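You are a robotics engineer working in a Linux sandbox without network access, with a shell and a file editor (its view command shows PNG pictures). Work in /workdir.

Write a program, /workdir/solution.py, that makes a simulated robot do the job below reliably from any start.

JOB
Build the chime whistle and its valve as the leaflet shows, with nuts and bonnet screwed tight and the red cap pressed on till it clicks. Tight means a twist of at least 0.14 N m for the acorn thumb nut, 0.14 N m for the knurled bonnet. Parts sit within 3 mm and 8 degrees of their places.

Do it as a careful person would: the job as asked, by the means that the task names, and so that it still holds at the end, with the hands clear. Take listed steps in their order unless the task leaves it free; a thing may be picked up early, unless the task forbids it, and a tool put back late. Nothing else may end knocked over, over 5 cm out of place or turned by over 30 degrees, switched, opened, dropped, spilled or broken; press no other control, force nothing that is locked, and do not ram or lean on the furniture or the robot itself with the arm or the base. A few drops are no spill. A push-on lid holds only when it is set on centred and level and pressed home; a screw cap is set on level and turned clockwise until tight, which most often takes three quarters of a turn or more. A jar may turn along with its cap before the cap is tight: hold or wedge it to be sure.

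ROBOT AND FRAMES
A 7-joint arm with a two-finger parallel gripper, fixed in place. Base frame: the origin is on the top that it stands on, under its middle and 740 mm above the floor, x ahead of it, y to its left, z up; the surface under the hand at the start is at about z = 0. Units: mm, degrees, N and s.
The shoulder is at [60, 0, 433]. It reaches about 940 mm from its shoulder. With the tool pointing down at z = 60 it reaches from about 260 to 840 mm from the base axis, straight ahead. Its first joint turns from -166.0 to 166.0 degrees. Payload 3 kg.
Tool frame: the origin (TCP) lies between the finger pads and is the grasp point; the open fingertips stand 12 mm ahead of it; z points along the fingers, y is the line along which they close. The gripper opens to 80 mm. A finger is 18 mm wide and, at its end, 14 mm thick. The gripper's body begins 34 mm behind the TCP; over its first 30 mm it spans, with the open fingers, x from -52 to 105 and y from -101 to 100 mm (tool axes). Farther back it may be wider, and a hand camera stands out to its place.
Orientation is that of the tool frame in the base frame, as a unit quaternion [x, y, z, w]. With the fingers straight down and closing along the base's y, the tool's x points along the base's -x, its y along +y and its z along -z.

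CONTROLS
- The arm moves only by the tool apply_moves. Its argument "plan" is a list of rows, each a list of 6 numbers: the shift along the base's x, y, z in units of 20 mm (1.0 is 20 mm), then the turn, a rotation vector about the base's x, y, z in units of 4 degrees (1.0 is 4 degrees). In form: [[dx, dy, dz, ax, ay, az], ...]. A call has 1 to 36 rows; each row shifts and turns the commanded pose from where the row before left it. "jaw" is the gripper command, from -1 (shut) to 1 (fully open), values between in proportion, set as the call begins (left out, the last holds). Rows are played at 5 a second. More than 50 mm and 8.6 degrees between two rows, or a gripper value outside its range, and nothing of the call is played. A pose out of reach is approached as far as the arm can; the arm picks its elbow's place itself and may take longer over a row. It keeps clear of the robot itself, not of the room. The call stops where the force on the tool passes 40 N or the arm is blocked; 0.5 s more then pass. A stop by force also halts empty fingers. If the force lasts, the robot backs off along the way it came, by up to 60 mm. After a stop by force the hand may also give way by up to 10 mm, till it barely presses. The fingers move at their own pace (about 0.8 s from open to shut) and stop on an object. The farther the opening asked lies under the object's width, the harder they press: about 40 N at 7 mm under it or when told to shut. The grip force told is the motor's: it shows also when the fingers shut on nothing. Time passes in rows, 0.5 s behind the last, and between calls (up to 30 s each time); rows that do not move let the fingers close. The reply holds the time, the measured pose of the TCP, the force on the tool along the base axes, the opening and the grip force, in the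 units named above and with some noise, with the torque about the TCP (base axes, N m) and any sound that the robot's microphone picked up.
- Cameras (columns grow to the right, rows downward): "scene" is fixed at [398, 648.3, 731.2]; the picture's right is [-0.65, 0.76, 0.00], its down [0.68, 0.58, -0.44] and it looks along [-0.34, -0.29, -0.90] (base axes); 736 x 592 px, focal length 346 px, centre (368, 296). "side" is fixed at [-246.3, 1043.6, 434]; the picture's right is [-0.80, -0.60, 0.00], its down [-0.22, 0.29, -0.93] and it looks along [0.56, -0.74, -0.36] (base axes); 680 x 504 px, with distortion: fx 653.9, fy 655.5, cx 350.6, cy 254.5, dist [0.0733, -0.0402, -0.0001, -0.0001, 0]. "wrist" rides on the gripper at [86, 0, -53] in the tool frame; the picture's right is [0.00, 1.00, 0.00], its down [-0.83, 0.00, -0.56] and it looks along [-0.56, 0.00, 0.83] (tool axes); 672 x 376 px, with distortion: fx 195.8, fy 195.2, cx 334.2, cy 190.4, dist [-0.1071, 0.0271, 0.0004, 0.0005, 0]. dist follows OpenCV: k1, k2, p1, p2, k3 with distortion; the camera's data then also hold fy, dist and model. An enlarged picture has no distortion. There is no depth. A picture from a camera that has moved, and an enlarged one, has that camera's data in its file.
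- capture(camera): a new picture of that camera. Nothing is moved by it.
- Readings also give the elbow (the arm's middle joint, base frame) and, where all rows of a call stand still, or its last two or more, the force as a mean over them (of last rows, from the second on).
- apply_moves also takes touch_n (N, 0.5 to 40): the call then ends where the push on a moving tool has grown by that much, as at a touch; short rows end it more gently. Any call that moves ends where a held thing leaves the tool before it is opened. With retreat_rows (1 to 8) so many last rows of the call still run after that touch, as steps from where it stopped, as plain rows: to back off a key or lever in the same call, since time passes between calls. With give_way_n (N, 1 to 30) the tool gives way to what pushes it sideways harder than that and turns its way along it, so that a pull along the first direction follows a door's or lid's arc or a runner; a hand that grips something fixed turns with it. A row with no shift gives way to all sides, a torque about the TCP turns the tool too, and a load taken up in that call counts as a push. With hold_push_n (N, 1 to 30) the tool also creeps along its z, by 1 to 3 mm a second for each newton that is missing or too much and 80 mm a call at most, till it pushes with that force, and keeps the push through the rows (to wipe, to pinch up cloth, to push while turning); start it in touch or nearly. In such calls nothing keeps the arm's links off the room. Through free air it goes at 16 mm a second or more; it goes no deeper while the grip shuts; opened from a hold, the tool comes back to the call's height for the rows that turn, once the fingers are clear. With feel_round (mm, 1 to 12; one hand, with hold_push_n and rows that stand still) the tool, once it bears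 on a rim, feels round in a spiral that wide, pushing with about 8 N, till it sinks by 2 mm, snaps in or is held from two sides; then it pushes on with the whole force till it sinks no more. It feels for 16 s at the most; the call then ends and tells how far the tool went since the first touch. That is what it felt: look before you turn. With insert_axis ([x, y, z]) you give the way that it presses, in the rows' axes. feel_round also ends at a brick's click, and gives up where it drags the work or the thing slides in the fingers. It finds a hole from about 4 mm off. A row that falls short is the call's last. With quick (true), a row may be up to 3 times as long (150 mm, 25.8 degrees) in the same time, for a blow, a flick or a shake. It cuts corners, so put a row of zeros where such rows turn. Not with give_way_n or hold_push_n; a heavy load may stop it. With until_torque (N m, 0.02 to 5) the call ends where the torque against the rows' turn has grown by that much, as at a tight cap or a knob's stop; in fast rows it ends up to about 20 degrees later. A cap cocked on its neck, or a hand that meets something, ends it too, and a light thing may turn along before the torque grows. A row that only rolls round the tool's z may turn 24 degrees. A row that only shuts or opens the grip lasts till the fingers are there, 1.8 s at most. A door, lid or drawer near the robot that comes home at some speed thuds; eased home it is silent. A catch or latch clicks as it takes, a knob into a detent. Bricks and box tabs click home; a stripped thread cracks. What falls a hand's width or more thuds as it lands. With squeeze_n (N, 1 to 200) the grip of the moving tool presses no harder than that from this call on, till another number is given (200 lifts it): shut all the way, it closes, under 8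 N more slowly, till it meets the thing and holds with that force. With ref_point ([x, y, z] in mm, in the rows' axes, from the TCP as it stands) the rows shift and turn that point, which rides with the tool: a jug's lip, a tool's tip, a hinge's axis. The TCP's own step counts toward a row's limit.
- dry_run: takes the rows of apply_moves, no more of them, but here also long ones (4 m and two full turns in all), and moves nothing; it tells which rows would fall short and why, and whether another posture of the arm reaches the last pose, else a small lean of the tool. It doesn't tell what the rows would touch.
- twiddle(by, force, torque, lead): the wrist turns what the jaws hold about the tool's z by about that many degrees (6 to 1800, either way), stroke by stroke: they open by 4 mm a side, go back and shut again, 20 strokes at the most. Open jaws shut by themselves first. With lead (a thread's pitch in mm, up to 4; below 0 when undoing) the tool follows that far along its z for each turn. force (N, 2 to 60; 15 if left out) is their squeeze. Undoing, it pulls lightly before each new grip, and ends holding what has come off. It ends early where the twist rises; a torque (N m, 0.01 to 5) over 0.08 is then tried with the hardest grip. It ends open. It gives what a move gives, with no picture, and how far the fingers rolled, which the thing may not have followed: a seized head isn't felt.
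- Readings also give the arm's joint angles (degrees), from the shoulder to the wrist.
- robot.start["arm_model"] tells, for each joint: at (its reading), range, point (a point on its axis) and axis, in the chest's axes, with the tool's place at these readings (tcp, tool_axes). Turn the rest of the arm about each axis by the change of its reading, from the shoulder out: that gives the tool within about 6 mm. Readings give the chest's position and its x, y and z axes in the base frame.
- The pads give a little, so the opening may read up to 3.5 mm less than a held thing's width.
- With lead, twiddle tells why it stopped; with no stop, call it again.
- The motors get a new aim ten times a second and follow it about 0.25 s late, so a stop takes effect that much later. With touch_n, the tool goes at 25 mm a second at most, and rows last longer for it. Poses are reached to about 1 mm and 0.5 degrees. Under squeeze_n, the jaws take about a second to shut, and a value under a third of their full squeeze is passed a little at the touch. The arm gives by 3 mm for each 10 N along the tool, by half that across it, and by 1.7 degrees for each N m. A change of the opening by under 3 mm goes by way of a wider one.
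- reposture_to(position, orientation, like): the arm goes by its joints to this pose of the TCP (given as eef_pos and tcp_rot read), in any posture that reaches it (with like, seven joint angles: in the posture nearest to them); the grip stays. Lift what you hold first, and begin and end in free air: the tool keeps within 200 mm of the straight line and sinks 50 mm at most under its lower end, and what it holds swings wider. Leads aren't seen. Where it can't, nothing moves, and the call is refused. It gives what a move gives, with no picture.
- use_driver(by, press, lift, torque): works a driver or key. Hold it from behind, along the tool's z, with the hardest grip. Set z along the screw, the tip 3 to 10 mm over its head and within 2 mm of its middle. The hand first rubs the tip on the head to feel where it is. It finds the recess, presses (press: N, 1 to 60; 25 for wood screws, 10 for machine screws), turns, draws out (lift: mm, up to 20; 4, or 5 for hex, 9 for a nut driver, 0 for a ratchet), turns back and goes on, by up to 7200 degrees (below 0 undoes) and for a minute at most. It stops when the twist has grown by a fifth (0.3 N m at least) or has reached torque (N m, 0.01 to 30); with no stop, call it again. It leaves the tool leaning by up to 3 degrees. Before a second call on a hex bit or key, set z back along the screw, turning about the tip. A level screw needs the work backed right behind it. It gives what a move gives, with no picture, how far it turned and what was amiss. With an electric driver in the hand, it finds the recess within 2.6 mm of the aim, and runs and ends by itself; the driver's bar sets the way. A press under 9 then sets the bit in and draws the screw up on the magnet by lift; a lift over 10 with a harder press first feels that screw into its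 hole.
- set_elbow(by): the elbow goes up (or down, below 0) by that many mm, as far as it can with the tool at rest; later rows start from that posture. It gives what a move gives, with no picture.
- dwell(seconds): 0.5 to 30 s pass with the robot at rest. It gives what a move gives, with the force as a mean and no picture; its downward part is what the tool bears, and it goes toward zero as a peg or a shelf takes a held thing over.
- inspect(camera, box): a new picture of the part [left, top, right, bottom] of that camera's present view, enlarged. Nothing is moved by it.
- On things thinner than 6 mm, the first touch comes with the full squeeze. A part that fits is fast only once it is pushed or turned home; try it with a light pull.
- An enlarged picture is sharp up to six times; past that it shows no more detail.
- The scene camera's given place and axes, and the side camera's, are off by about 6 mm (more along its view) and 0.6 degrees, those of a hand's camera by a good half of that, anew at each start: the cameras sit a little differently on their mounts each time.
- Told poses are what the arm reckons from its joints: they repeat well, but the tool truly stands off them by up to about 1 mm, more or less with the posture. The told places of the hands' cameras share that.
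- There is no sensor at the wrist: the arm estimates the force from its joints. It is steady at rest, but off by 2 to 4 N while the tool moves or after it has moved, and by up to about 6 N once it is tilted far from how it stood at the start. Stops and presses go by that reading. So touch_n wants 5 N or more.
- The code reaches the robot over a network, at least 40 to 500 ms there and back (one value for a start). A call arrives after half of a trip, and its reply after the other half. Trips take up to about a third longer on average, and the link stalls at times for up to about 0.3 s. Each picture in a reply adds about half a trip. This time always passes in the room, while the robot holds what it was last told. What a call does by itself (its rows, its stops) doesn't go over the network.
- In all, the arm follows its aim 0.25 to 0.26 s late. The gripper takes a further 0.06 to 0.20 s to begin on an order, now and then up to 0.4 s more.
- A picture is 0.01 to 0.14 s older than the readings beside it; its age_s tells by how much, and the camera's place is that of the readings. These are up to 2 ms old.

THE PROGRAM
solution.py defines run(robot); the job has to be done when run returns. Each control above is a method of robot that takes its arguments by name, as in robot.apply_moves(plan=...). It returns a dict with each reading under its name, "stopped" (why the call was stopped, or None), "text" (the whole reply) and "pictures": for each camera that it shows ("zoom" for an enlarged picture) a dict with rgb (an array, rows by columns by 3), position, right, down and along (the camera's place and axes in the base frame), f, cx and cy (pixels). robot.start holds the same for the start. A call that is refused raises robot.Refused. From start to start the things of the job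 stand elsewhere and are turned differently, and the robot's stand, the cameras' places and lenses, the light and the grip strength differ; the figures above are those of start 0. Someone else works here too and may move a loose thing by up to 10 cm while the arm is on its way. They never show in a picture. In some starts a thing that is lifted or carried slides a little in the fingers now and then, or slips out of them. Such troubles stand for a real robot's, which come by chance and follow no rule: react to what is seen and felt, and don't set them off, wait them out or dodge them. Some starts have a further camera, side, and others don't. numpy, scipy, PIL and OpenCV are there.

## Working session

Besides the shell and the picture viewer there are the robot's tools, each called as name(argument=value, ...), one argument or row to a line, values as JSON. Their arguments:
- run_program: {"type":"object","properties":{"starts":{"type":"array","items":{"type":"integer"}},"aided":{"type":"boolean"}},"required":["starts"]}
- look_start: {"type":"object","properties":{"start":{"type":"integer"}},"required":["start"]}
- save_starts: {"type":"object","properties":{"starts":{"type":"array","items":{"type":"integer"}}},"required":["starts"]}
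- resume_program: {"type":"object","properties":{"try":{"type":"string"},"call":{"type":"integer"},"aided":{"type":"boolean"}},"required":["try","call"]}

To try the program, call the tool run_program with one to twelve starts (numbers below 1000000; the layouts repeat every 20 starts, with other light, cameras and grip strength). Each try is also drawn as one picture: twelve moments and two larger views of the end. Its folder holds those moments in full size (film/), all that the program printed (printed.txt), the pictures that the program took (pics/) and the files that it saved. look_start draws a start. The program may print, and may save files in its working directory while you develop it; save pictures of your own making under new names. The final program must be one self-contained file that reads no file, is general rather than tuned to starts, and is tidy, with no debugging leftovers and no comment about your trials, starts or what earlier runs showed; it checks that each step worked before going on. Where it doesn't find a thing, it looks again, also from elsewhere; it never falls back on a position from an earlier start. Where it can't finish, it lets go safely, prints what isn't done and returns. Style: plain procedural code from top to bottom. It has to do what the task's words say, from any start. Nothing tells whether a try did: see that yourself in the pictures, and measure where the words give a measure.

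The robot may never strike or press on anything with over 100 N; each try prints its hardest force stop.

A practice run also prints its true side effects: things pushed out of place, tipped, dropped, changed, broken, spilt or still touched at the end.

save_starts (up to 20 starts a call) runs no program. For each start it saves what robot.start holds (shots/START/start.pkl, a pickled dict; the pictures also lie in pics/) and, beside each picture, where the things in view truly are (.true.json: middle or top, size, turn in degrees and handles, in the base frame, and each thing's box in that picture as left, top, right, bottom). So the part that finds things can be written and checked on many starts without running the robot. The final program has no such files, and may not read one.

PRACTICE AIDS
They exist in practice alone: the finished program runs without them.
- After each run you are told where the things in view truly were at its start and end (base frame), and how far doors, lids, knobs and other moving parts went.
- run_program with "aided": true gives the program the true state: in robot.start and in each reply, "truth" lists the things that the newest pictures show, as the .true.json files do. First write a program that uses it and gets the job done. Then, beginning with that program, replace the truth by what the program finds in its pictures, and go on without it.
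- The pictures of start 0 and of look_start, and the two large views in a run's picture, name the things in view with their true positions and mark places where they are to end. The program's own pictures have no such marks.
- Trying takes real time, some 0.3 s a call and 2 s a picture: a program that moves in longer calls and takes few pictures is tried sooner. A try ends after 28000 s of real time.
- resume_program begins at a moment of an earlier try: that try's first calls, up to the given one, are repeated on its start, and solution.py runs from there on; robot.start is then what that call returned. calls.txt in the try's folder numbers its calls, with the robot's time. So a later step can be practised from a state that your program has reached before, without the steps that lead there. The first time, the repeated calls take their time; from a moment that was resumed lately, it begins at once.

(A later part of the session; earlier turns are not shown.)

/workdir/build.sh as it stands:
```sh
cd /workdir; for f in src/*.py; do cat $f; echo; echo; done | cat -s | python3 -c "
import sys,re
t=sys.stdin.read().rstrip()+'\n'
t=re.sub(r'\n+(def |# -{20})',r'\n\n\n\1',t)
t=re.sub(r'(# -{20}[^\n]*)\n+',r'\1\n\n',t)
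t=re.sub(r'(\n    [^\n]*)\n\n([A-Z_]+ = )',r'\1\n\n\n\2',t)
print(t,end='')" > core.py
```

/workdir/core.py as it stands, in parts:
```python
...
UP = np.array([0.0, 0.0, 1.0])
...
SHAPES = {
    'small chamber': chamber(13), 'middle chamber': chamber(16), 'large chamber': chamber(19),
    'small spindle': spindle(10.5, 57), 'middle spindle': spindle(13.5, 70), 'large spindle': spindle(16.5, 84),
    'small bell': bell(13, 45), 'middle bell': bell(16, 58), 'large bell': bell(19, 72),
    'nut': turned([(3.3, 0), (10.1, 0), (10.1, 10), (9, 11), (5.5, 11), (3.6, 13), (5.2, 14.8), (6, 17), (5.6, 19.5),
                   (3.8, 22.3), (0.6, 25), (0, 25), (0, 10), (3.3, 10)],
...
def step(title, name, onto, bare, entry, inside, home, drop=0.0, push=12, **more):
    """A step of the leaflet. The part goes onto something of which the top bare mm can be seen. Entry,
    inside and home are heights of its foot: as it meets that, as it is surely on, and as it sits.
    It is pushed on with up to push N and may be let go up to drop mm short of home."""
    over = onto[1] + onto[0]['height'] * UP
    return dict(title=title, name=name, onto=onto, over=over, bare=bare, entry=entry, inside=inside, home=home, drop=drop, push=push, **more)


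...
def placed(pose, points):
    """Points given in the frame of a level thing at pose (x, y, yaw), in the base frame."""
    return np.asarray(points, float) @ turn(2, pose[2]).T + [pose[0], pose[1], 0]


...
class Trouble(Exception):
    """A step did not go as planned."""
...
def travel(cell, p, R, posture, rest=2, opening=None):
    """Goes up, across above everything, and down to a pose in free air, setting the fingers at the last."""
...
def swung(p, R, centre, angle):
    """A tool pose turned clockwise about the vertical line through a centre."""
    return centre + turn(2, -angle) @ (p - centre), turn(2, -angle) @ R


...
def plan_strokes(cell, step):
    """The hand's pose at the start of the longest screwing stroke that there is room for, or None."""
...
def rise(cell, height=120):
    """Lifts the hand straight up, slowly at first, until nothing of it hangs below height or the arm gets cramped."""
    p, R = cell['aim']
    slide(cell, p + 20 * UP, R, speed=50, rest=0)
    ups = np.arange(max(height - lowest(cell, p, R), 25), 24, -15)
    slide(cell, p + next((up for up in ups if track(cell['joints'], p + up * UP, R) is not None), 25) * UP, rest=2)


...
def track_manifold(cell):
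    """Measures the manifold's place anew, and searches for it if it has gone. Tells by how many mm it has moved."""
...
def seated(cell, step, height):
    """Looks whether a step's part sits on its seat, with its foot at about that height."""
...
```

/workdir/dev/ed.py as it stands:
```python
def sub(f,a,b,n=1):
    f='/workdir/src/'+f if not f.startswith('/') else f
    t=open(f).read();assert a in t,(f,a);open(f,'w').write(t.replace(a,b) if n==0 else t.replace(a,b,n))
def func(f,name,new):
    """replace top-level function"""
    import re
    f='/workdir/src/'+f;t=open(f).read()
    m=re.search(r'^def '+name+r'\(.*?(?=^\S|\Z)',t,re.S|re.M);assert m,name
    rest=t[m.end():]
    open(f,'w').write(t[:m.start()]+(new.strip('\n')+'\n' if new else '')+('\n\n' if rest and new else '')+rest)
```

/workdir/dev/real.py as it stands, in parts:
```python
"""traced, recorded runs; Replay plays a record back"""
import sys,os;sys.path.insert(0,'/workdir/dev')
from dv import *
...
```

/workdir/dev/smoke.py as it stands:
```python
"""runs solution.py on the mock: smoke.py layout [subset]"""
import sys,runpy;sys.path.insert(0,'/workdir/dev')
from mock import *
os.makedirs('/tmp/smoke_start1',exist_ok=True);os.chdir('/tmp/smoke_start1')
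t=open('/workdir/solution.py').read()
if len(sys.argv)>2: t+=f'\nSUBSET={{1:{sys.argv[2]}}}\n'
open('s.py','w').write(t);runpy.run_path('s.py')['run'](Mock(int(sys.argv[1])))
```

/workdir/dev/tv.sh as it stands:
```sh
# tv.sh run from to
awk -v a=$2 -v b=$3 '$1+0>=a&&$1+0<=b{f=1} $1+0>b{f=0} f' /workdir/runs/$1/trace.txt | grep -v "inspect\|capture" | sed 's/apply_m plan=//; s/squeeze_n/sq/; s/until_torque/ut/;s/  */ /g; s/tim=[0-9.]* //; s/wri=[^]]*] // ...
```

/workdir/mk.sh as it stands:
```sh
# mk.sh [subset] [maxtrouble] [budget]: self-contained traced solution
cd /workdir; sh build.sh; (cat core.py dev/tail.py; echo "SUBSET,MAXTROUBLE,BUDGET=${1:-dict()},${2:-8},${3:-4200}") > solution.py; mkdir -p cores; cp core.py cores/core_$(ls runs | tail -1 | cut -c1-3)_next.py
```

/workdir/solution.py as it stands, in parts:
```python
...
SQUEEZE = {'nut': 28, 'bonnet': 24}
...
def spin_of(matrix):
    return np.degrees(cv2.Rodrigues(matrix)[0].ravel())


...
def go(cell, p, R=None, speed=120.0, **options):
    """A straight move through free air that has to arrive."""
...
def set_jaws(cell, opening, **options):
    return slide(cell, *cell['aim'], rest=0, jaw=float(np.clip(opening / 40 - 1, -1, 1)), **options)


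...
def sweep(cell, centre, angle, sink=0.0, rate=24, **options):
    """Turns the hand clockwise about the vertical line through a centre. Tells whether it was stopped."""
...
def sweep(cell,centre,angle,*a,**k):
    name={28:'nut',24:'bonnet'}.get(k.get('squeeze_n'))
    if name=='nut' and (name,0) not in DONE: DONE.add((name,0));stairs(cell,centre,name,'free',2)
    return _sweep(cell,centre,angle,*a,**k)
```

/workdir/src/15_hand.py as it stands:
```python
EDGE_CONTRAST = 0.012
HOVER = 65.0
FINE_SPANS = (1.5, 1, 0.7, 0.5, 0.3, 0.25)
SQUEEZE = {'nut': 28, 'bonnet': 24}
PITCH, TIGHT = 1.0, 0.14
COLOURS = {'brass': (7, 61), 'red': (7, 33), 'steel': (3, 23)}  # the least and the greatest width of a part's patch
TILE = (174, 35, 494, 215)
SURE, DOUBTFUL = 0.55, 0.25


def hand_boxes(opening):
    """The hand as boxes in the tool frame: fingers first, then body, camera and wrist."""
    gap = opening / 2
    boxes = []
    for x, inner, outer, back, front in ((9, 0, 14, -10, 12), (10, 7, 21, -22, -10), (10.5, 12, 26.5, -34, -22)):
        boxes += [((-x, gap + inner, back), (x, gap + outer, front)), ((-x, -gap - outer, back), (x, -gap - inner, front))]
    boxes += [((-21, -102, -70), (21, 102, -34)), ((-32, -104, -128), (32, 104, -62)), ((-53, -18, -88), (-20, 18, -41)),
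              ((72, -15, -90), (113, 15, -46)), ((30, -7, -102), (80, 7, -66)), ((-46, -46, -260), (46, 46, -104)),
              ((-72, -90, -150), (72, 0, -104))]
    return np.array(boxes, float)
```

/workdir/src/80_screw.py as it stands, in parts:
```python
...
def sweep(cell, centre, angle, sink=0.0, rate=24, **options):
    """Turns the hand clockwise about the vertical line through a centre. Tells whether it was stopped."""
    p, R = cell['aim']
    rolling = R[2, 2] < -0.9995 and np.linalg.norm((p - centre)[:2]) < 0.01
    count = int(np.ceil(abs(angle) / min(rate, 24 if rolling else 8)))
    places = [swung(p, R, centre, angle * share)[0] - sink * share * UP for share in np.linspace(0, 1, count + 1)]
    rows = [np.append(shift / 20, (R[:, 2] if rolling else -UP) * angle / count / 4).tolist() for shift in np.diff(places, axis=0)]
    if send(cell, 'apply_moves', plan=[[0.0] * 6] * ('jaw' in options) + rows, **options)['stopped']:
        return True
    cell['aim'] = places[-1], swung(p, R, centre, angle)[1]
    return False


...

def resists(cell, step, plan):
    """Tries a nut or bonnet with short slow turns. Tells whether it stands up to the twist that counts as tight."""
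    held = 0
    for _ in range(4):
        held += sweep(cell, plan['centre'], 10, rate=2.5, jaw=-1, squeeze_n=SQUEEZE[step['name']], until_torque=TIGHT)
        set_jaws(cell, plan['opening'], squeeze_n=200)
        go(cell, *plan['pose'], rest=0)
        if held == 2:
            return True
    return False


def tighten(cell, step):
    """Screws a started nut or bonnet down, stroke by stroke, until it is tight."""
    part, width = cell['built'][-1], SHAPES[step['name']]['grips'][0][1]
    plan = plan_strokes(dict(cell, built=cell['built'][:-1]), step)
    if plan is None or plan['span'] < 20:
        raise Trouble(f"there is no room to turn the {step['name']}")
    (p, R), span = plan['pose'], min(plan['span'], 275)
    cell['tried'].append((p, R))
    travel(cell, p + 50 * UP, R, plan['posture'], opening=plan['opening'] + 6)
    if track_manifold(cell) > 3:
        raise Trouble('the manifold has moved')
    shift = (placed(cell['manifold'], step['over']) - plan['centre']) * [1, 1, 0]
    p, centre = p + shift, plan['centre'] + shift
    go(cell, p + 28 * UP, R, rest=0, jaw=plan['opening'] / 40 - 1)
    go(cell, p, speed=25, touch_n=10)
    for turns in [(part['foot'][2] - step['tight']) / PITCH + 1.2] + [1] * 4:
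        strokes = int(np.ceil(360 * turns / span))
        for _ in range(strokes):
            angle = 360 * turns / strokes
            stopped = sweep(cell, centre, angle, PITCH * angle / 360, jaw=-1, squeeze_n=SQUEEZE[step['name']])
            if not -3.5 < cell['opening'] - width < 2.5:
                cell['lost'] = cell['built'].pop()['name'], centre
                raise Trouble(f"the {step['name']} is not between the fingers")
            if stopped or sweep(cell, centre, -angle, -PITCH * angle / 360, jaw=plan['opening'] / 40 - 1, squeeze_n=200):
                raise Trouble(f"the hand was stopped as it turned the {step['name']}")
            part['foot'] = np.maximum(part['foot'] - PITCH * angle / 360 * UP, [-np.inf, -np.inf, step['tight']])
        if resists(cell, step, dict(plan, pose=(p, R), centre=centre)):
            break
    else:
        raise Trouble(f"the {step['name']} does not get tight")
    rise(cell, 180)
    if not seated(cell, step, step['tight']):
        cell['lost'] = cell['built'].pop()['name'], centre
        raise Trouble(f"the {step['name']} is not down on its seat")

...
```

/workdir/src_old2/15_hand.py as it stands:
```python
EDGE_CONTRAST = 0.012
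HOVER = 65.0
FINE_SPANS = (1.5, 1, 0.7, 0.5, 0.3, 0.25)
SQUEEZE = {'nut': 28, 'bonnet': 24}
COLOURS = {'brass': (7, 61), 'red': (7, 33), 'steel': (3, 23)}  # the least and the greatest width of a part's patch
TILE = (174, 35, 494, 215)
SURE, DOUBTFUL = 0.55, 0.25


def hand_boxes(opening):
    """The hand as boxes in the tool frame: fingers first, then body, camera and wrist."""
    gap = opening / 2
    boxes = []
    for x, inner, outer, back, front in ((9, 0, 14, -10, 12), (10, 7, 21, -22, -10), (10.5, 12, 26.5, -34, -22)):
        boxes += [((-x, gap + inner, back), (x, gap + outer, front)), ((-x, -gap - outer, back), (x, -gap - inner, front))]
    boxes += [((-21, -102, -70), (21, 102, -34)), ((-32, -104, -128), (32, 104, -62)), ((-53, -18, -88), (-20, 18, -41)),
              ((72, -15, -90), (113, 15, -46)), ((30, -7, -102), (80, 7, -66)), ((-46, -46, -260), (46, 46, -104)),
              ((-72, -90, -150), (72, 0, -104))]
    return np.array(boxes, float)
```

```bash
cd /workdir; export OMP_NUM_THREADS=1; cat > dev/exp2.py <<'E'

# ---- twist against squeeze (practice only)
SQUEEZE.update(nut=9,bonnet=9)
_send=send
LAST={}
def send(cell,control,**a):
    r=_send(cell,control,**a)
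    if 'eef_pos' in r: LAST['r']=r
    return r
def yaw_now():
    r=LAST['r'];T=[t for t in r.get('truth',[]) if ('nut' in t['name'] or 'bonnet' in t['name']) and np.linalg.norm((np.array(t['centre'])-r['eef_pos'])[:2])<12]
    M=[t['yaw'] for t in r.get('truth',[]) if 'manifold' in t['name']]
    return (T[0]['yaw'] if T else None, M[0] if M else None)
def resists(cell,step,plan):
    say=cell['robot'].say;c=plan['centre']
    def back():
        set_jaws(cell,plan['opening'],squeeze_n=200);p,R=cell['aim'];P,S=plan['pose']
        a=spin_of(S@R.T)[2]%360
        if 20<a<330: sweep(cell,c,-a)
        go(cell,P,S,rest=0)
    say('start',yaw_now())
    for S in (9,13,17,21,26,33,200):
        s1=sweep(cell,c,45,rate=3,jaw=-1,squeeze_n=S);g=LAST['r']['grasp_force'];y1=yaw_now();res=[];ops=[]
        for k in range(4):
            t=LAST['r']['wrist_torque'][2];ops.append(cell['opening']);set_jaws(cell,plan['opening'],squeeze_n=200);res.append(round(t-LAST['r']['wrist_torque'][2],2))
            if k<3: sweep(cell,c,8,rate=4,jaw=-1,squeeze_n=S)
        y2=yaw_now();back()
        s2=sweep(cell,c,min(plan['span'],200),jaw=-1,squeeze_n=S);y3=yaw_now();back()
        say('S',S,'g',g,'slow',y1,y2,'res',res,'open',ops,'fast',y3,'STOP'*s1,'STOPF'*s2,LAST['r'].get('heard') or '')
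    return True
E
sh mk.sh "{102:[0,3,6,9],120:[0,3,6,9],111:[12,13,14],108:[12,13,14]}" 4 2500; cat dev/exp2.py >> solution.py; timeout 550 python3 dev/smoke.py 1 "[12,13,14]" 2>&1 | tail -12
```

```text
   [seat] spring [ 0.   -0.01] 6.0 0.0 lean -33 turned None
   [seat] plunger [0.16 0.04] -0.0 0.0 lean 20 turned None
   [seat] bonnet [0.71 0.71] -1.8 0.0 lean 0 turned 105.0
[147 209s] start (None, None)
[162 235s] S 9 g 25 slow (None, None) (None, None) res [0, 0, 0, 0] open [25.5, 25.5, 25.5, 25.5] fast (None, None)   
[177 261s] S 13 g 25 slow (None, None) (None, None) res [0, 0, 0, 0] open [25.5, 25.5, 25.5, 25.5] fast (None, None)   
[192 286s] S 17 g 25 slow (None, None) (None, None) res [0, 0, 0, 0] open [25.5, 25.5, 25.5, 25.5] fast (None, None)   
[207 312s] S 21 g 25 slow (None, None) (None, None) res [0, 0, 0, 0] open [25.5, 25.5, 25.5, 25.5] fast (None, None)   
[222 338s] S 26 g 25 slow (None, None) (None, None) res [0, 0, 0, 0] open [25.5, 25.5, 25.5, 25.5] fast (None, None)   
[237 364s] S 33 g 25 slow (None, None) (None, None) res [0, 0, 0, 0] open [25.5, 25.5, 25.5, 25.5] fast (None, None)   
[252 390s] S 200 g 25 slow (None, None) (None, None) res [0, 0, 0, 0] open [25.5, 25.5, 25.5, 25.5] fast (None, None)   
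[258 397s] end, real 78 cpu 79
```

run_program(
  starts=[102,120,111,108],
  aided=true,
)

```text
start 102: the program ran to its end; ended at 575 s after 304 calls; force stops 1, the hardest at 40 N; side effects: none; picture: runs/025_start102/film.png
truly, at the start (base frame, mm): whistle manifold middle [411.0, 48.0, 70.0], turned -42.0 degrees; small steam chamber middle [533.0, 351.0, 11.0], turned -114.0 degrees; small whistle spindle middle [626.0, 109.0, 39.0], turned -84.0 degrees; small whistle bell middle [776.0, 41.0, 13.0], turned -145.0 degrees; middle steam chamber middle [564.0, 279.0, 21.0], turned -55.0 degrees; middle whistle spindle middle [766.0, 273.0, 35.0], turned 80.0 degrees; middle whistle bell middle [863.0, 116.0, 15.0], turned 80.0 degrees; large steam chamber middle [536.0, 102.0, 11.0], turned -3.0 degrees; large whistle spindle middle [692.0, 376.0, 42.0], turned 37.0 degrees; large whistle bell middle [440.0, 196.0, 36.0], turned -43.0 degrees; valve spring middle [266.0, -373.0, 25.0], turned -96.0 degrees; valve plunger middle [474.0, -103.0, 22.0], turned 19.0 degrees; acorn thumb nut middle [215.0, -111.0, 23.0], turned -158.0 degrees; acorn thumb nut middle [388.0, -104.0, 13.0], turned -59.0 degrees; acorn thumb nut middle [310.0, -27.0, 13.0], turned 99.0 degrees; knurled bonnet middle [162.0, -229.0, 27.0], turned -59.0 degrees
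truly, at the end (base frame, mm): whistle manifold middle [409.0, 48.0, 70.0], turned -42.0 degrees; small steam chamber middle [341.0, 110.0, 42.0], turned -119.0 degrees; small whistle spindle middle [341.0, 110.0, 72.0], turned -109.0 degrees; small whistle bell middle [341.0, 110.0, 83.0], turned -137.0 degrees; middle steam chamber middle [564.0, 279.0, 21.0], turned -55.0 degrees; middle whistle spindle middle [766.0, 273.0, 35.0], turned 80.0 degrees; middle whistle bell middle [863.0, 116.0, 15.0], turned 80.0 degrees; large steam chamber middle [536.0, 102.0, 11.0], turned -3.0 degrees; large whistle spindle middle [692.0, 376.0, 42.0], turned 37.0 degrees; large whistle bell middle [440.0, 196.0, 36.0], turned -43.0 degrees; valve spring middle [266.0, -373.0, 25.0], turned -96.0 degrees; valve plunger middle [474.0, -103.0, 22.0], turned 19.0 degrees; acorn thumb nut middle [215.0, -111.0, 23.0], turned -158.0 degrees; acorn thumb nut middle [388.0, -104.0, 13.0], turned -59.0 degrees; acorn thumb nut middle [341.0, 110.0, 118.0], turned 97.0 degrees; knurled bonnet middle [162.0, -229.0, 27.0], turned -59.0 degrees
[193 374s] start (116.0, -42.0)
[208 403s] S 9 g 7.4 slow (115.0, -42.0) (115.0, -42.0) res [0.05, 0.02, 0.06, 0.01] open [19.2, 19.6, 19.6, 19.2] fast (113.0, -42.0)   
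[223 432s] S 13 g 11.4 slow (113.0, -42.0) (113.0, -42.0) res [0.04, 0.01, -0.01, 0.01] open [19.2, 19.2, 19.6, 19.2] fast (109.0, -42.0)   
[238 460s] S 17 g 15.2 slow (109.0, -42.0) (109.0, -42.0) res [0.08, 0.07, 0.0, 0.0] open [18.9, 19.2, 19.2, 19.2] fast (108.0, -42.0)   
[253 488s] S 21 g 18.2 slow (107.0, -42.0) (107.0, -42.0) res [0.09, 0.15, 0.06, -0.01] open [18.9, 19.2, 19.2, 19.2] fast (106.0, -43.0)   
[268 514s] S 26 g 22.2 slow (105.0, -43.0) (104.0, -43.0) res [0.12, 0.11, 0.09, -0.04] open [18.9, 18.9, 19.2, 19.2] fast (103.0, -42.0)  STOPF 
[283 541s] S 33 g 29.9 slow (102.0, -42.0) (101.0, -42.0) res [0.15, 0.12, 0.13, 0.19] open [18.5, 18.9, 18.9, 18.9] fast (100.0, -42.0)   
[298 567s] S 200 g 38.1 slow (99.0, -42.0) (98.0, -42.0) res [0.05, 0.07, 0.35, 0.25] open [18.5, 18.5, 18.5, 18.9] fast (97.0, -42.0)   
[304 574s] end, real 651 cpu 67

start 120: the program ran to its end; ended at 224 s after 134 calls; force stops 0; side effects: none; picture: runs/025_start120/film.png
truly, at the start (base frame, mm): whistle manifold middle [354.0, 302.0, 70.0], turned -83.0 degrees; small steam chamber middle [125.0, 365.0, 11.0], turned 69.0 degrees; small whistle spindle middle [127.0, 622.0, 9.0], turned 82.0 degrees; small whistle bell middle [529.0, 566.0, 23.0], turned 33.0 degrees; middle steam chamber middle [265.0, 470.0, 11.0], turned 145.0 degrees; middle whistle spindle middle [269.0, 742.0, 35.0], turned 119.0 degrees; middle whistle bell middle [249.0, 362.0, 29.0], turned -115.0 degrees; large steam chamber middle [184.0, 554.0, 21.0], turned 106.0 degrees; large whistle spindle middle [467.0, 592.0, 52.0], turned 167.0 degrees; large whistle bell middle [215.0, 278.0, 36.0], turned -34.0 degrees; valve spring middle [238.0, 175.0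, 15.0], turned 52.0 degrees; valve plunger middle [304.0, 153.0, 6.0], turned -159.0 degrees; acorn thumb nut middle [295.0, -64.0, 23.0], turned -150.0 degrees; acorn thumb nut middle [231.0, -138.0, 13.0], turned -129.0 degrees; acorn thumb nut middle [209.0, 36.0, 23.0], turned 102.0 degrees; knurled bonnet middle [377.0, -113.0, 17.0], turned -97.0 degrees
truly, at the end (base frame, mm): whistle manifold middle [354.0, 302.0, 70.0], turned -83.0 degrees; small steam chamber middle [343.0, 393.0, 43.0], turned 42.0 degrees; small whistle spindle middle [343.0, 393.0, 73.0], turned -160.0 degrees; small whistle bell middle [597.0, 551.0, 23.0], turned 33.0 degrees; middle steam chamber middle [265.0, 470.0, 11.0], turned 145.0 degrees; middle whistle spindle middle [269.0, 742.0, 35.0], turned 119.0 degrees; middle whistle bell middle [249.0, 362.0, 29.0], turned -115.0 degrees; large steam chamber middle [184.0, 554.0, 21.0], turned 106.0 degrees; large whistle spindle middle [467.0, 592.0, 52.0], turned 167.0 degrees; large whistle bell middle [215.0, 278.0, 36.0], turned -34.0 degrees; valve spring middle [238.0, 175.0, 15.0], turned 52.0 degrees; valve plunger middle [584.0, -57.0, 6.0], turned 74.0 degrees; acorn thumb nut middle [295.0, -64.0, 23.0], turned -150.0 degrees; acorn thumb nut middle [231.0, -138.0, 13.0], turned -129.0 degrees; acorn thumb nut middle [209.0, 36.0, 23.0], turned 102.0 degrees; knurled bonnet middle [377.0, -113.0, 17.0], turned -97.0 degrees
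[67 116s] small chamber: the plunger slipped out of the fingers
[121 196s] small bell: the small bell is not where it was
[128 203s] small bell: the small bell cannot be taken
[128 203s] small bell: the small bell cannot be taken
[128 203s] small bell: the small bell cannot be taken
[128 203s] Stopping: dev: too many tries. Not done: small bell, middle bell, large bell, nut on the small bell, nut on the middle bell, nut on the large bell, spring, plunger, bonnet, red cap.
[131 224s] end, real 291 cpu 68

start 111: the program ran to its end; ended at 451 s after 243 calls; force stops 1, the hardest at 40 N; side effects: none; picture: runs/025_start111/film.png
truly, at the start (base frame, mm): whistle manifold middle [358.0, -75.0, 70.0], turned -134.0 degrees; small steam chamber middle [565.0, 290.0, 21.0], turned 164.0 degrees; small whistle spindle middle [596.0, 95.0, 39.0], turned 142.0 degrees; small whistle bell middle [745.0, 9.0, 13.0], turned 34.0 degrees; middle steam chamber middle [528.0, 228.0, 21.0], turned -51.0 degrees; middle whistle spindle middle [716.0, 173.0, 35.0], turned -150.0 degrees; middle whistle bell middle [310.0, 25.0, 29.0], turned 7.0 degrees; large steam chamber middle [393.0, 184.0, 14.0], turned -70.0 degrees; large whistle spindle middle [405.0, 260.0, 12.0], turned 36.0 degrees; large whistle bell middle [633.0, 299.0, 18.0], turned 130.0 degrees; valve spring middle [206.0, -499.0, 15.0], turned -110.0 degrees; valve plunger middle [108.0, -437.0, 22.0], turned -111.0 degrees; acorn thumb nut middle [253.0, -57.0, 13.0], turned 161.0 degrees; acorn thumb nut middle [32.0, -283.0, 23.0], turned -131.0 degrees; acorn thumb nut middle [380.0, -221.0, 13.0], turned 28.0 degrees; knurled bonnet middle [218.0, -182.0, 17.0], turned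 100.0 degrees
truly, at the end (base frame, mm): whistle manifold middle [358.0, -75.0, 70.0], turned -134.0 degrees; small steam chamber middle [565.0, 290.0, 21.0], turned 164.0 degrees; small whistle spindle middle [596.0, 95.0, 39.0], turned 142.0 degrees; small whistle bell middle [745.0, 9.0, 13.0], turned 34.0 degrees; middle steam chamber middle [528.0, 228.0, 21.0], turned -51.0 degrees; middle whistle spindle middle [716.0, 173.0, 35.0], turned -150.0 degrees; middle whistle bell middle [377.0, 75.0, 29.0], turned -22.0 degrees; large steam chamber middle [393.0, 184.0, 14.0], turned -70.0 degrees; large whistle spindle middle [405.0, 260.0, 12.0], turned 36.0 degrees; large whistle bell middle [633.0, 299.0, 18.0], turned 130.0 degrees; valve spring middle [294.0, -141.0, 59.0], turned -100.0 degrees; valve plunger middle [299.0, -46.0, 6.0], turned 126.0 degrees; acorn thumb nut middle [275.0, 251.0, 13.0], turned 101.0 degrees; acorn thumb nut middle [32.0, -283.0, 23.0], turned -131.0 degrees; acorn thumb nut middle [151.0, -601.0, 13.0], turned -2.0 degrees; knurled bonnet middle [218.0, -182.0, 17.0], turned 100.0 degrees
[204 372s] plunger: the plunger is not on its seat
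[240 433s] plunger: the plunger cannot be taken
[240 433s] plunger: the plunger cannot be taken
[240 433s] plunger: the plunger cannot be taken
[240 433s] Stopping: dev: too many tries. Not done: plunger, bonnet, red cap.
[243 451s] end, real 510 cpu 97

start 108: the program ran to its end; ended at 526 s after 324 calls; force stops 0; side effects: none; picture: runs/025_start108/film.png
truly, at the start (base frame, mm): whistle manifold middle [283.0, 354.0, 70.0], turned 17.0 degrees; small steam chamber middle [140.0, 558.0, 11.0], turned 109.0 degrees; small whistle spindle middle [198.0, 515.0, 29.0], turned 79.0 degrees; small whistle bell middle [238.0, 507.0, 23.0], turned 177.0 degrees; middle steam chamber middle [151.0, 751.0, 11.0], turned -41.0 degrees; middle whistle spindle middle [275.0, 693.0, 45.0], turned 74.0 degrees; middle whistle bell middle [112.0, 628.0, 29.0], turned -51.0 degrees; large steam chamber middle [500.0, 652.0, 11.0], turned -63.0 degrees; large whistle spindle middle [420.0, 774.0, 52.0], turned -156.0 degrees; large whistle bell middle [414.0, 516.0, 36.0], turned 54.0 degrees; valve spring middle [491.0, 107.0, 6.0], turned 110.0 degrees; valve plunger middle [300.0, 229.0, 22.0], turned -59.0 degrees; acorn thumb nut middle [403.0, -12.0, 13.0], turned -132.0 degrees; acorn thumb nut middle [224.0, 73.0, 23.0], turned -11.0 degrees; acorn thumb nut middle [285.0, 140.0, 23.0], turned -74.0 degrees; knurled bonnet middle [347.0, -35.0, 13.0], turned 13.0 degrees
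truly, at the end (base frame, mm): whistle manifold middle [283.0, 354.0, 70.0], turned 17.0 degrees; small steam chamber middle [140.0, 558.0, 11.0], turned 109.0 degrees; small whistle spindle middle [198.0, 515.0, 29.0], turned 79.0 degrees; small whistle bell middle [238.0, 507.0, 23.0], turned 177.0 degrees; middle steam chamber middle [151.0, 751.0, 11.0], turned -41.0 degrees; middle whistle spindle middle [275.0, 693.0, 45.0], turned 74.0 degrees; middle whistle bell middle [112.0, 628.0, 29.0], turned -51.0 degrees; large steam chamber middle [500.0, 652.0, 11.0], turned -63.0 degrees; large whistle spindle middle [420.0, 774.0, 52.0], turned -156.0 degrees; large whistle bell middle [414.0, 516.0, 36.0], turned 54.0 degrees; valve spring middle [491.0, 107.0, 6.0], turned 110.0 degrees; valve plunger middle [300.0, 229.0, 22.0], turned -59.0 degrees; acorn thumb nut middle [403.0, -12.0, 13.0], turned -132.0 degrees; acorn thumb nut middle [224.0, 73.0, 23.0], turned -11.0 degrees; acorn thumb nut middle [285.0, 140.0, 23.0], turned -74.0 degrees; knurled bonnet middle [347.0, -35.0, 13.0], turned 13.0 degrees
[88 158s] spring: the spring is not in sight
[152 282s] spring: the spring is not in sight
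[227 413s] spring: the spring is not in sight
[291 522s] spring: the spring is not in sight
[291 522s] Stopping: dev: too many tries. Not done: spring, plunger, bonnet, red cap.
[294 526s] end, real 570 cpu 125
```

```bash
cd /workdir; export OMP_NUM_THREADS=1; cat > /tmp/e.py <<'E'
import sys;sys.path.insert(0,'/workdir/dev')
from ed import *
func('80_screw.py','resists','''def resists(cell, step, plan):
    """Tries a nut or bonnet with short slow turns. Tells whether it stands up to the twist that counts as tight."""
    held = 0
    for _ in range(4):
        held += sweep(cell, plan['centre'], min(25, plan['span']), rate=5, jaw=-1, squeeze_n=SQUEEZE[step['name']], until_torque=TIGHT)
        set_jaws(cell, plan['opening'], squeeze_n=200)
        go(cell, *plan['pose'], rest=0)
        if held == 2:
            return True
    return False


def stroke(cell, step, plan, angle):
    """Grips a nut or bonnet, turns it by an angle, lets go and turns back. Once it is tight, the fingers slip on it."""
    (p, R), centre, sink = plan['pose'], plan['centre'], PITCH * angle / 360
    stopped = sweep(cell, centre, angle, sink, jaw=-1, squeeze_n=SQUEEZE[step['name']])
    if not -3.5 < cell['opening'] - SHAPES[step['name']]['grips'][0][1] < 2.5:
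        cell['lost'] = cell['built'].pop()['name'], centre
        raise Trouble(f"the {step['name']} is not between the fingers")
    if stopped:
        set_jaws(cell, plan['opening'], squeeze_n=200)
        angle, sink = angle / 2 - spin_of(cell['R'] @ swung(p, R, centre, angle / 2)[1].T)[2], 0
        go(cell, *swung(p, R, centre, angle), rest=0)
    if sweep(cell, centre, -angle, -sink, jaw=plan['opening'] / 40 - 1, squeeze_n=200):
        raise Trouble(f"the hand was stopped as it turned round the {step['name']}")
    part = cell['built'][-1]
    part['foot'] = part['foot'] - UP * min(PITCH * angle / 360, part['foot'][2] - step['tight'])
''')
func('80_screw.py','tighten','''def tighten(cell, step):
    """Screws a started nut or bonnet down, stroke by stroke, until it is tight."""
    plan = plan_strokes(dict(cell, built=cell['built'][:-1]), step)
    if plan is None or plan['span'] < 20:
        raise Trouble(f"there is no room to turn the {step['name']}")
    p, R = plan['pose']
    cell['tried'].append((p, R))
    travel(cell, p + 50 * UP, R, plan['posture'], opening=plan['opening'] + 6)
    if track_manifold(cell) > 3:
        raise Trouble('the manifold has moved')
    shift = (placed(cell['manifold'], step['over']) - plan['centre']) * [1, 1, 0]
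    plan.update(pose=(p + shift, R), centre=plan['centre'] + shift)
    go(cell, p + shift + 28 * UP, R, rest=0, jaw=plan['opening'] / 40 - 1)
    go(cell, p + shift, speed=25, touch_n=10)
    for turns in [(cell['built'][-1]['foot'][2] - step['tight']) / PITCH + 1.7] + [1] * 3:
        count = int(np.ceil(360 * turns / min(plan['span'], 275)))
        for _ in range(count):
            stroke(cell, step, plan, 360 * turns / count)
        if resists(cell, step, plan):
            break
    else:
        raise Trouble(f"the {step['name']} does not get tight")
    rise(cell, 180)
    if not seated(cell, step, step['tight']):
        cell['lost'] = cell['built'].pop()['name'], plan['centre']
        raise Trouble(f"the {step['name']} is not down on its seat")
''')
sub('80_screw.py',"count = int(np.ceil(abs(angle) / min(rate, 24 if rolling else 8)))","count = int(abs(angle) / min(rate, 24 if rolling else 8) - 0.001) + 1")
sub('15_hand.py',"SQUEEZE = {'nut': 28, 'bonnet': 24}","SQUEEZE = {'nut': 34, 'bonnet': 28}")
E
python3 /tmp/e.py; sh build.sh; cat dev/real.py; grep -n -B3 -A2 "force on the tool passed" runs/024_start111/trace.txt runs/025_start111/trace.txt | grep -v "stops so far: [0-9], the hardest at 40 N$" | sed 's/apply_m plan=//; s/  */ /g; s/wri=[^]]*] //;s/runs.//' | cut -c1-230 | grep -v "268\.\|216\."
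```

```text
"""traced, recorded runs; Replay plays a record back"""
import sys,os;sys.path.insert(0,'/workdir/dev')
from dv import *
def pack(r):
    r=dict(r)
    if 'pictures' in r: r['pictures']={k:dict(v,rgb=cv2.imencode('.png',np.asarray(v['rgb']))[1]) for k,v in r['pictures'].items() if k in('wrist','zoom')}
    return r
def unpack(r):
    if 'pictures' in r: r=dict(r,pictures={k:dict(v,rgb=cv2.imdecode(v['rgb'],1)) for k,v in r['pictures'].items()})
    return r
class Rec:
    def __init__(s,robot,n=0):
        s.robot=robot;s.start=robot.start;s.Refused=robot.Refused;s.n=n;s.t=0;s.f=open('rec.pkl','wb');pickle.dump(('start',{},pack(robot.start)),s.f)
    def __getattr__(s,control):
        def call(**a):
            try: r=getattr(s.robot,control)(**a)
            except s.Refused as e: pickle.dump((control,a,str(e)),s.f);s.log('REFUSED',control,e);raise
            s.n+=1;s.t=r.get('time',s.t);pickle.dump((control,a,pack(r) if control in('capture','inspect') else {k:v for k,v in r.items() if k!='pictures'}),s.f);s.f.flush()
            b={k:(round(v,2) if k=='jaw' else v if k!='plan' else f'{len(v)}x{(np.sum(v,0)*[20,20,20,4,4,4]).round(1)}') for k,v in a.items() if k not in('orientation','position','like','camera')}
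            s.log(s.n,control[:7],*[f'{k}={v}' for k,v in b.items()],'->',*[f'{k[:3]}={r[k]}' for k in('time','eef_pos','force','wrist_torque','opening','joint angles') if k in r])
            rest=r.get('text','').split('chest axes')[-1].split('\n')[1:] if 'eef_pos' in r else []
            if rest: s.log('    TEXT',' | '.join(rest)[:300])
            return r
        return call
    def log(s,*a):
        with open('trace.txt','a') as f: print(*a,file=f)
    def say(s,*a): print(f'[{s.n} {s.t:.0f}s]',*a);s.log('##',*a)
class Replay:
    class Refused(Exception): pass
    class End(BaseException): pass
    def __init__(s,run,upto=10**9):
        s.f=open(glob.glob(f'/workdir/runs/{run}*/rec.pkl')[0] if '/' not in run else run,'rb');s.start=unpack(pickle.load(s.f)[2]);s.n=0;s.upto=upto;s.t=0;s.truth=s.start.get('truth')
    def __getattr__(s,control):
        def call(**a):
            if s.n>=s.upto: raise Replay.End
            try: c,b,r=pickle.load(s.f)
            except EOFError: raise Replay.End
            if c!=control: print('DIVERGED',s.n,c,control);raise Replay.End
            if isinstance(r,str): raise s.Refused(r)
            s.n+=1;s.t=r.get('time',s.t);s.truth=r.get('truth',s.truth);return unpack(r)
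        return call
    def log(s,*a): pass
    def say(s,*a): print(f'[{s.n} {s.t:.0f}s]',*a)
def records(run):
    f=open(glob.glob(f'/workdir/runs/{run}*/rec.pkl')[0],'rb');out=[]
    while True:
        try: c,a,r=pickle.load(f)
        except EOFError: return out
        if not isinstance(r,str): out.append((c,a,r))
def snapshot(cell,tag): pickle.dump({k:v for k,v in cell.items() if k not in('robot',)},open(f'state_{tag}.pkl','wb'))
def play(robot,ks=None,budget=1e9,tries=20):
    """core.run on a subset of the steps, with snapshots"""
    co=core.carry_out;t0=time.time();n=[0]
    def pr(*a):
        if ': done' in a[0]: robot.log('##',*a);n[0]=0;return
        robot.say(*a);n[0]+=1
        if n[0]==tries: raise Trouble('dev: too many tries')
    core.print=pr
    def carry(cell,step):
        k=[s['title'] for s in STEPS].index(step['title'])
        if ks is not None and k not in ks: return
        if time.time()-t0>budget: raise Trouble('dev: out of time')
        if isinstance(robot,Rec): snapshot(cell,f'{k}_{robot.n}')
        co(cell,step)
    core.carry_out=carry
    try: core.run(robot)
    except Replay.End: pass
    finally: core.carry_out=co
    robot.say('end, real',round(time.time()-t0),'cpu',round(time.process_time()))
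024_start111/trace.txt-357-347 1x[-0.6 -1.6 0.6 0. 0. 0. ] -> tim=618.6 eef=[419.7, -10.1, 151.9] for=[0.6, 2.0, 3.2] ope=18.5 joi=[-2.6, 10.5, 0.9, 161.8, 0.4, 7.7, -27.8]
024_start111/trace.txt-358-348 4x[ 0. 0. -18.6 0. 0. 0. ] -> tim=620.2 eef=[419.6, -10.1, 134.1] for=[0.1, 0.0, 2.2] ope=18.5 joi=[-2.4, 14.7, 0.7, 160.9, 0.1, 4.4, -27.6]
024_start111/trace.txt-359-349 3x[ 0. 0. -8.5 0. 0. 0. ] touch_n=12 -> tim=621.6 eef=[419.8, -9.5, 128.3] for=[0.0, 2.2, 1.9] ope=18.5 joi=[-2.5, 16.1, 0.9, 160.5, 0.2, 3.4, -27.7]
024_start111/trace.txt:360: TEXT stops so far: 1, the hardest at 40 N | stopped in row 3: the force on the tool passed its limit at 40 N (the readings are from after the stop); the commanded pose is now the measured one
024_start111/trace.txt-361-350 1x[ 0. 0. -1.2 -0.1 0. 0. ] -> tim=622.5 eef=[419.8, -9.5, 128.3] for=[-3.2, 3.2, 6.6] ope=18.5 joi=[-2.5, 16.1, 0.9, 160.5, 0.2, 3.5, -27.7]
--
024_start111/trace.txt:489: TEXT stops so far: 2, the hardest at 40 N | stopped in row 9: the force on the tool passed its limit at 40 N (the readings are from after the stop); the commanded pose is now the measured one
024_start111/trace.txt-490-## nut on the small bell: the hand was stopped as it turned the nut
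024_start111/trace.txt-491-415 1x[0. 0. 0. 0. 0. 0.] jaw=-0.35 squeeze_n=200 -> tim=769.3 eef=[419.9, -9.9, 120.7] for=[0.7, 0.6, 1.3] ope=25.9 joi=[20.5, 19.4, -11.9, 156.9, 44.4, 5.9, -89.6]
--
024_start111/trace.txt-504-422 7x[ 0. 0. -28. 0. 0. 0.] touch_n=10 -> tim=782.3 eef=[418.9, -8.2, 121.0] for=[0.4, 0.5, 2.6] ope=26.9 joi=[-3.7, 17.8, 0.7, 160.2, -7.2, 2.0, -189.3]
024_start111/trace.txt:507: TEXT stops so far: 3, the hardest at 40 N | stopped in row 6: the force on the tool passed its limit at 40 N (the readings are from after the stop); the commanded pose is now the measured one
024_start111/trace.txt-508-## nut on the small bell: the hand was stopped as it turned the nut
024_start111/trace.txt-509-424 1x[0. 0. 0. 0. 0. 0.] jaw=-0.35 squeeze_n=200 -> tim=785.8 eef=[419.2, -7.5, 120.6] for=[0.0, 0.6, 1.5] ope=26.0 joi=[9.3, 18.3, -4.3, 159.1, 25.0, 3.1, -127.2]
--
024_start111/trace.txt-1019-692 3x[ 0. 0. -11. 0. 0. 0.] touch_n=12 -> tim=1389.1 eef=[291.8, -141.1, 107.4] for=[-0.7, 1.2, 1.9] ope=25.5 joi=[-78.3, 20.3, 34.6, 165.4, -0.2, 14.3, 34.9]
024_start111/trace.txt-1021-693 6x[ 0.8 0.5 -21.7 0. 0. 0. ] touch_n=12 -> tim=1391.0 eef=[292.6, -140.1, 88.2] for=[-1.9, 1.3, 4.0] ope=25.5 joi=[-72.8, 24.8, 28.4, 163.9, -2.6, 10.9, 36.2]
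024_start111/trace.txt:1022: TEXT stops so far: 4, the hardest at 40 N | stopped in row 6: the force on the tool passed its limit at 40 N (the readings are from after the stop); the commanded pose is now the measured one
024_start111/trace.txt-1023-694 1x[ 0. 0. -1.2 0.2 -0. 0. ] -> tim=1392.0 eef=[292.6, -140.1, 88.2] for=[-2.1, 1.9, 6.8] ope=25.5 joi=[-72.8, 24.8, 28.4, 163.8, -2.6, 10.9, 36.2]
--
025_start111/trace.txt-148-136 1x[-0.5 0.5 -0.1 0. 0. 0. ] -> tim=274.8 eef=[291.4, -141.8, 110.7] for=[-1.1, 1.8, 0.3] ope=11.1 joi=[-56.5, 15.9, 18.1, 169.4, -6.3, 4.3, 32.0]
025_start111/trace.txt-149-137 3x[ 0. 0. -17.9 0. 0. 0. ] -> tim=276.2 eef=[291.4, -141.6, 92.7] for=[0.2, 1.3, 3.2] ope=11.1 joi=[-51.1, 20.8, 12.5, 167.9, -7.3, 0.6, 32.6]
025_start111/trace.txt-150-138 4x[ 0. 0. -14. 0. 0. 0.] touch_n=12 -> tim=277.5 eef=[291.7, -142.2, 88.8] for=[-0.3, 0.7, 1.5] ope=11.1 joi=[-50.3, 21.8, 11.7, 167.4, -7.3, 0.1, 32.6]
025_start111/trace.txt:151: TEXT stops so far: 1, the hardest at 40 N | stopped in row 3: the force on the tool passed its limit at 40 N (the readings are from after the stop); the commanded pose is now the measured one
025_start111/trace.txt-152-139 3x[0.2 0.3 4. 0.1 0. 0.1] -> tim=278.9 eef=[291.7, -142.0, 92.8] for=[-0.2, 0.9, -0.2] ope=11.1 joi=[-51.2, 20.8, 12.6, 167.8, -7.2, 0.7, 32.5]
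```

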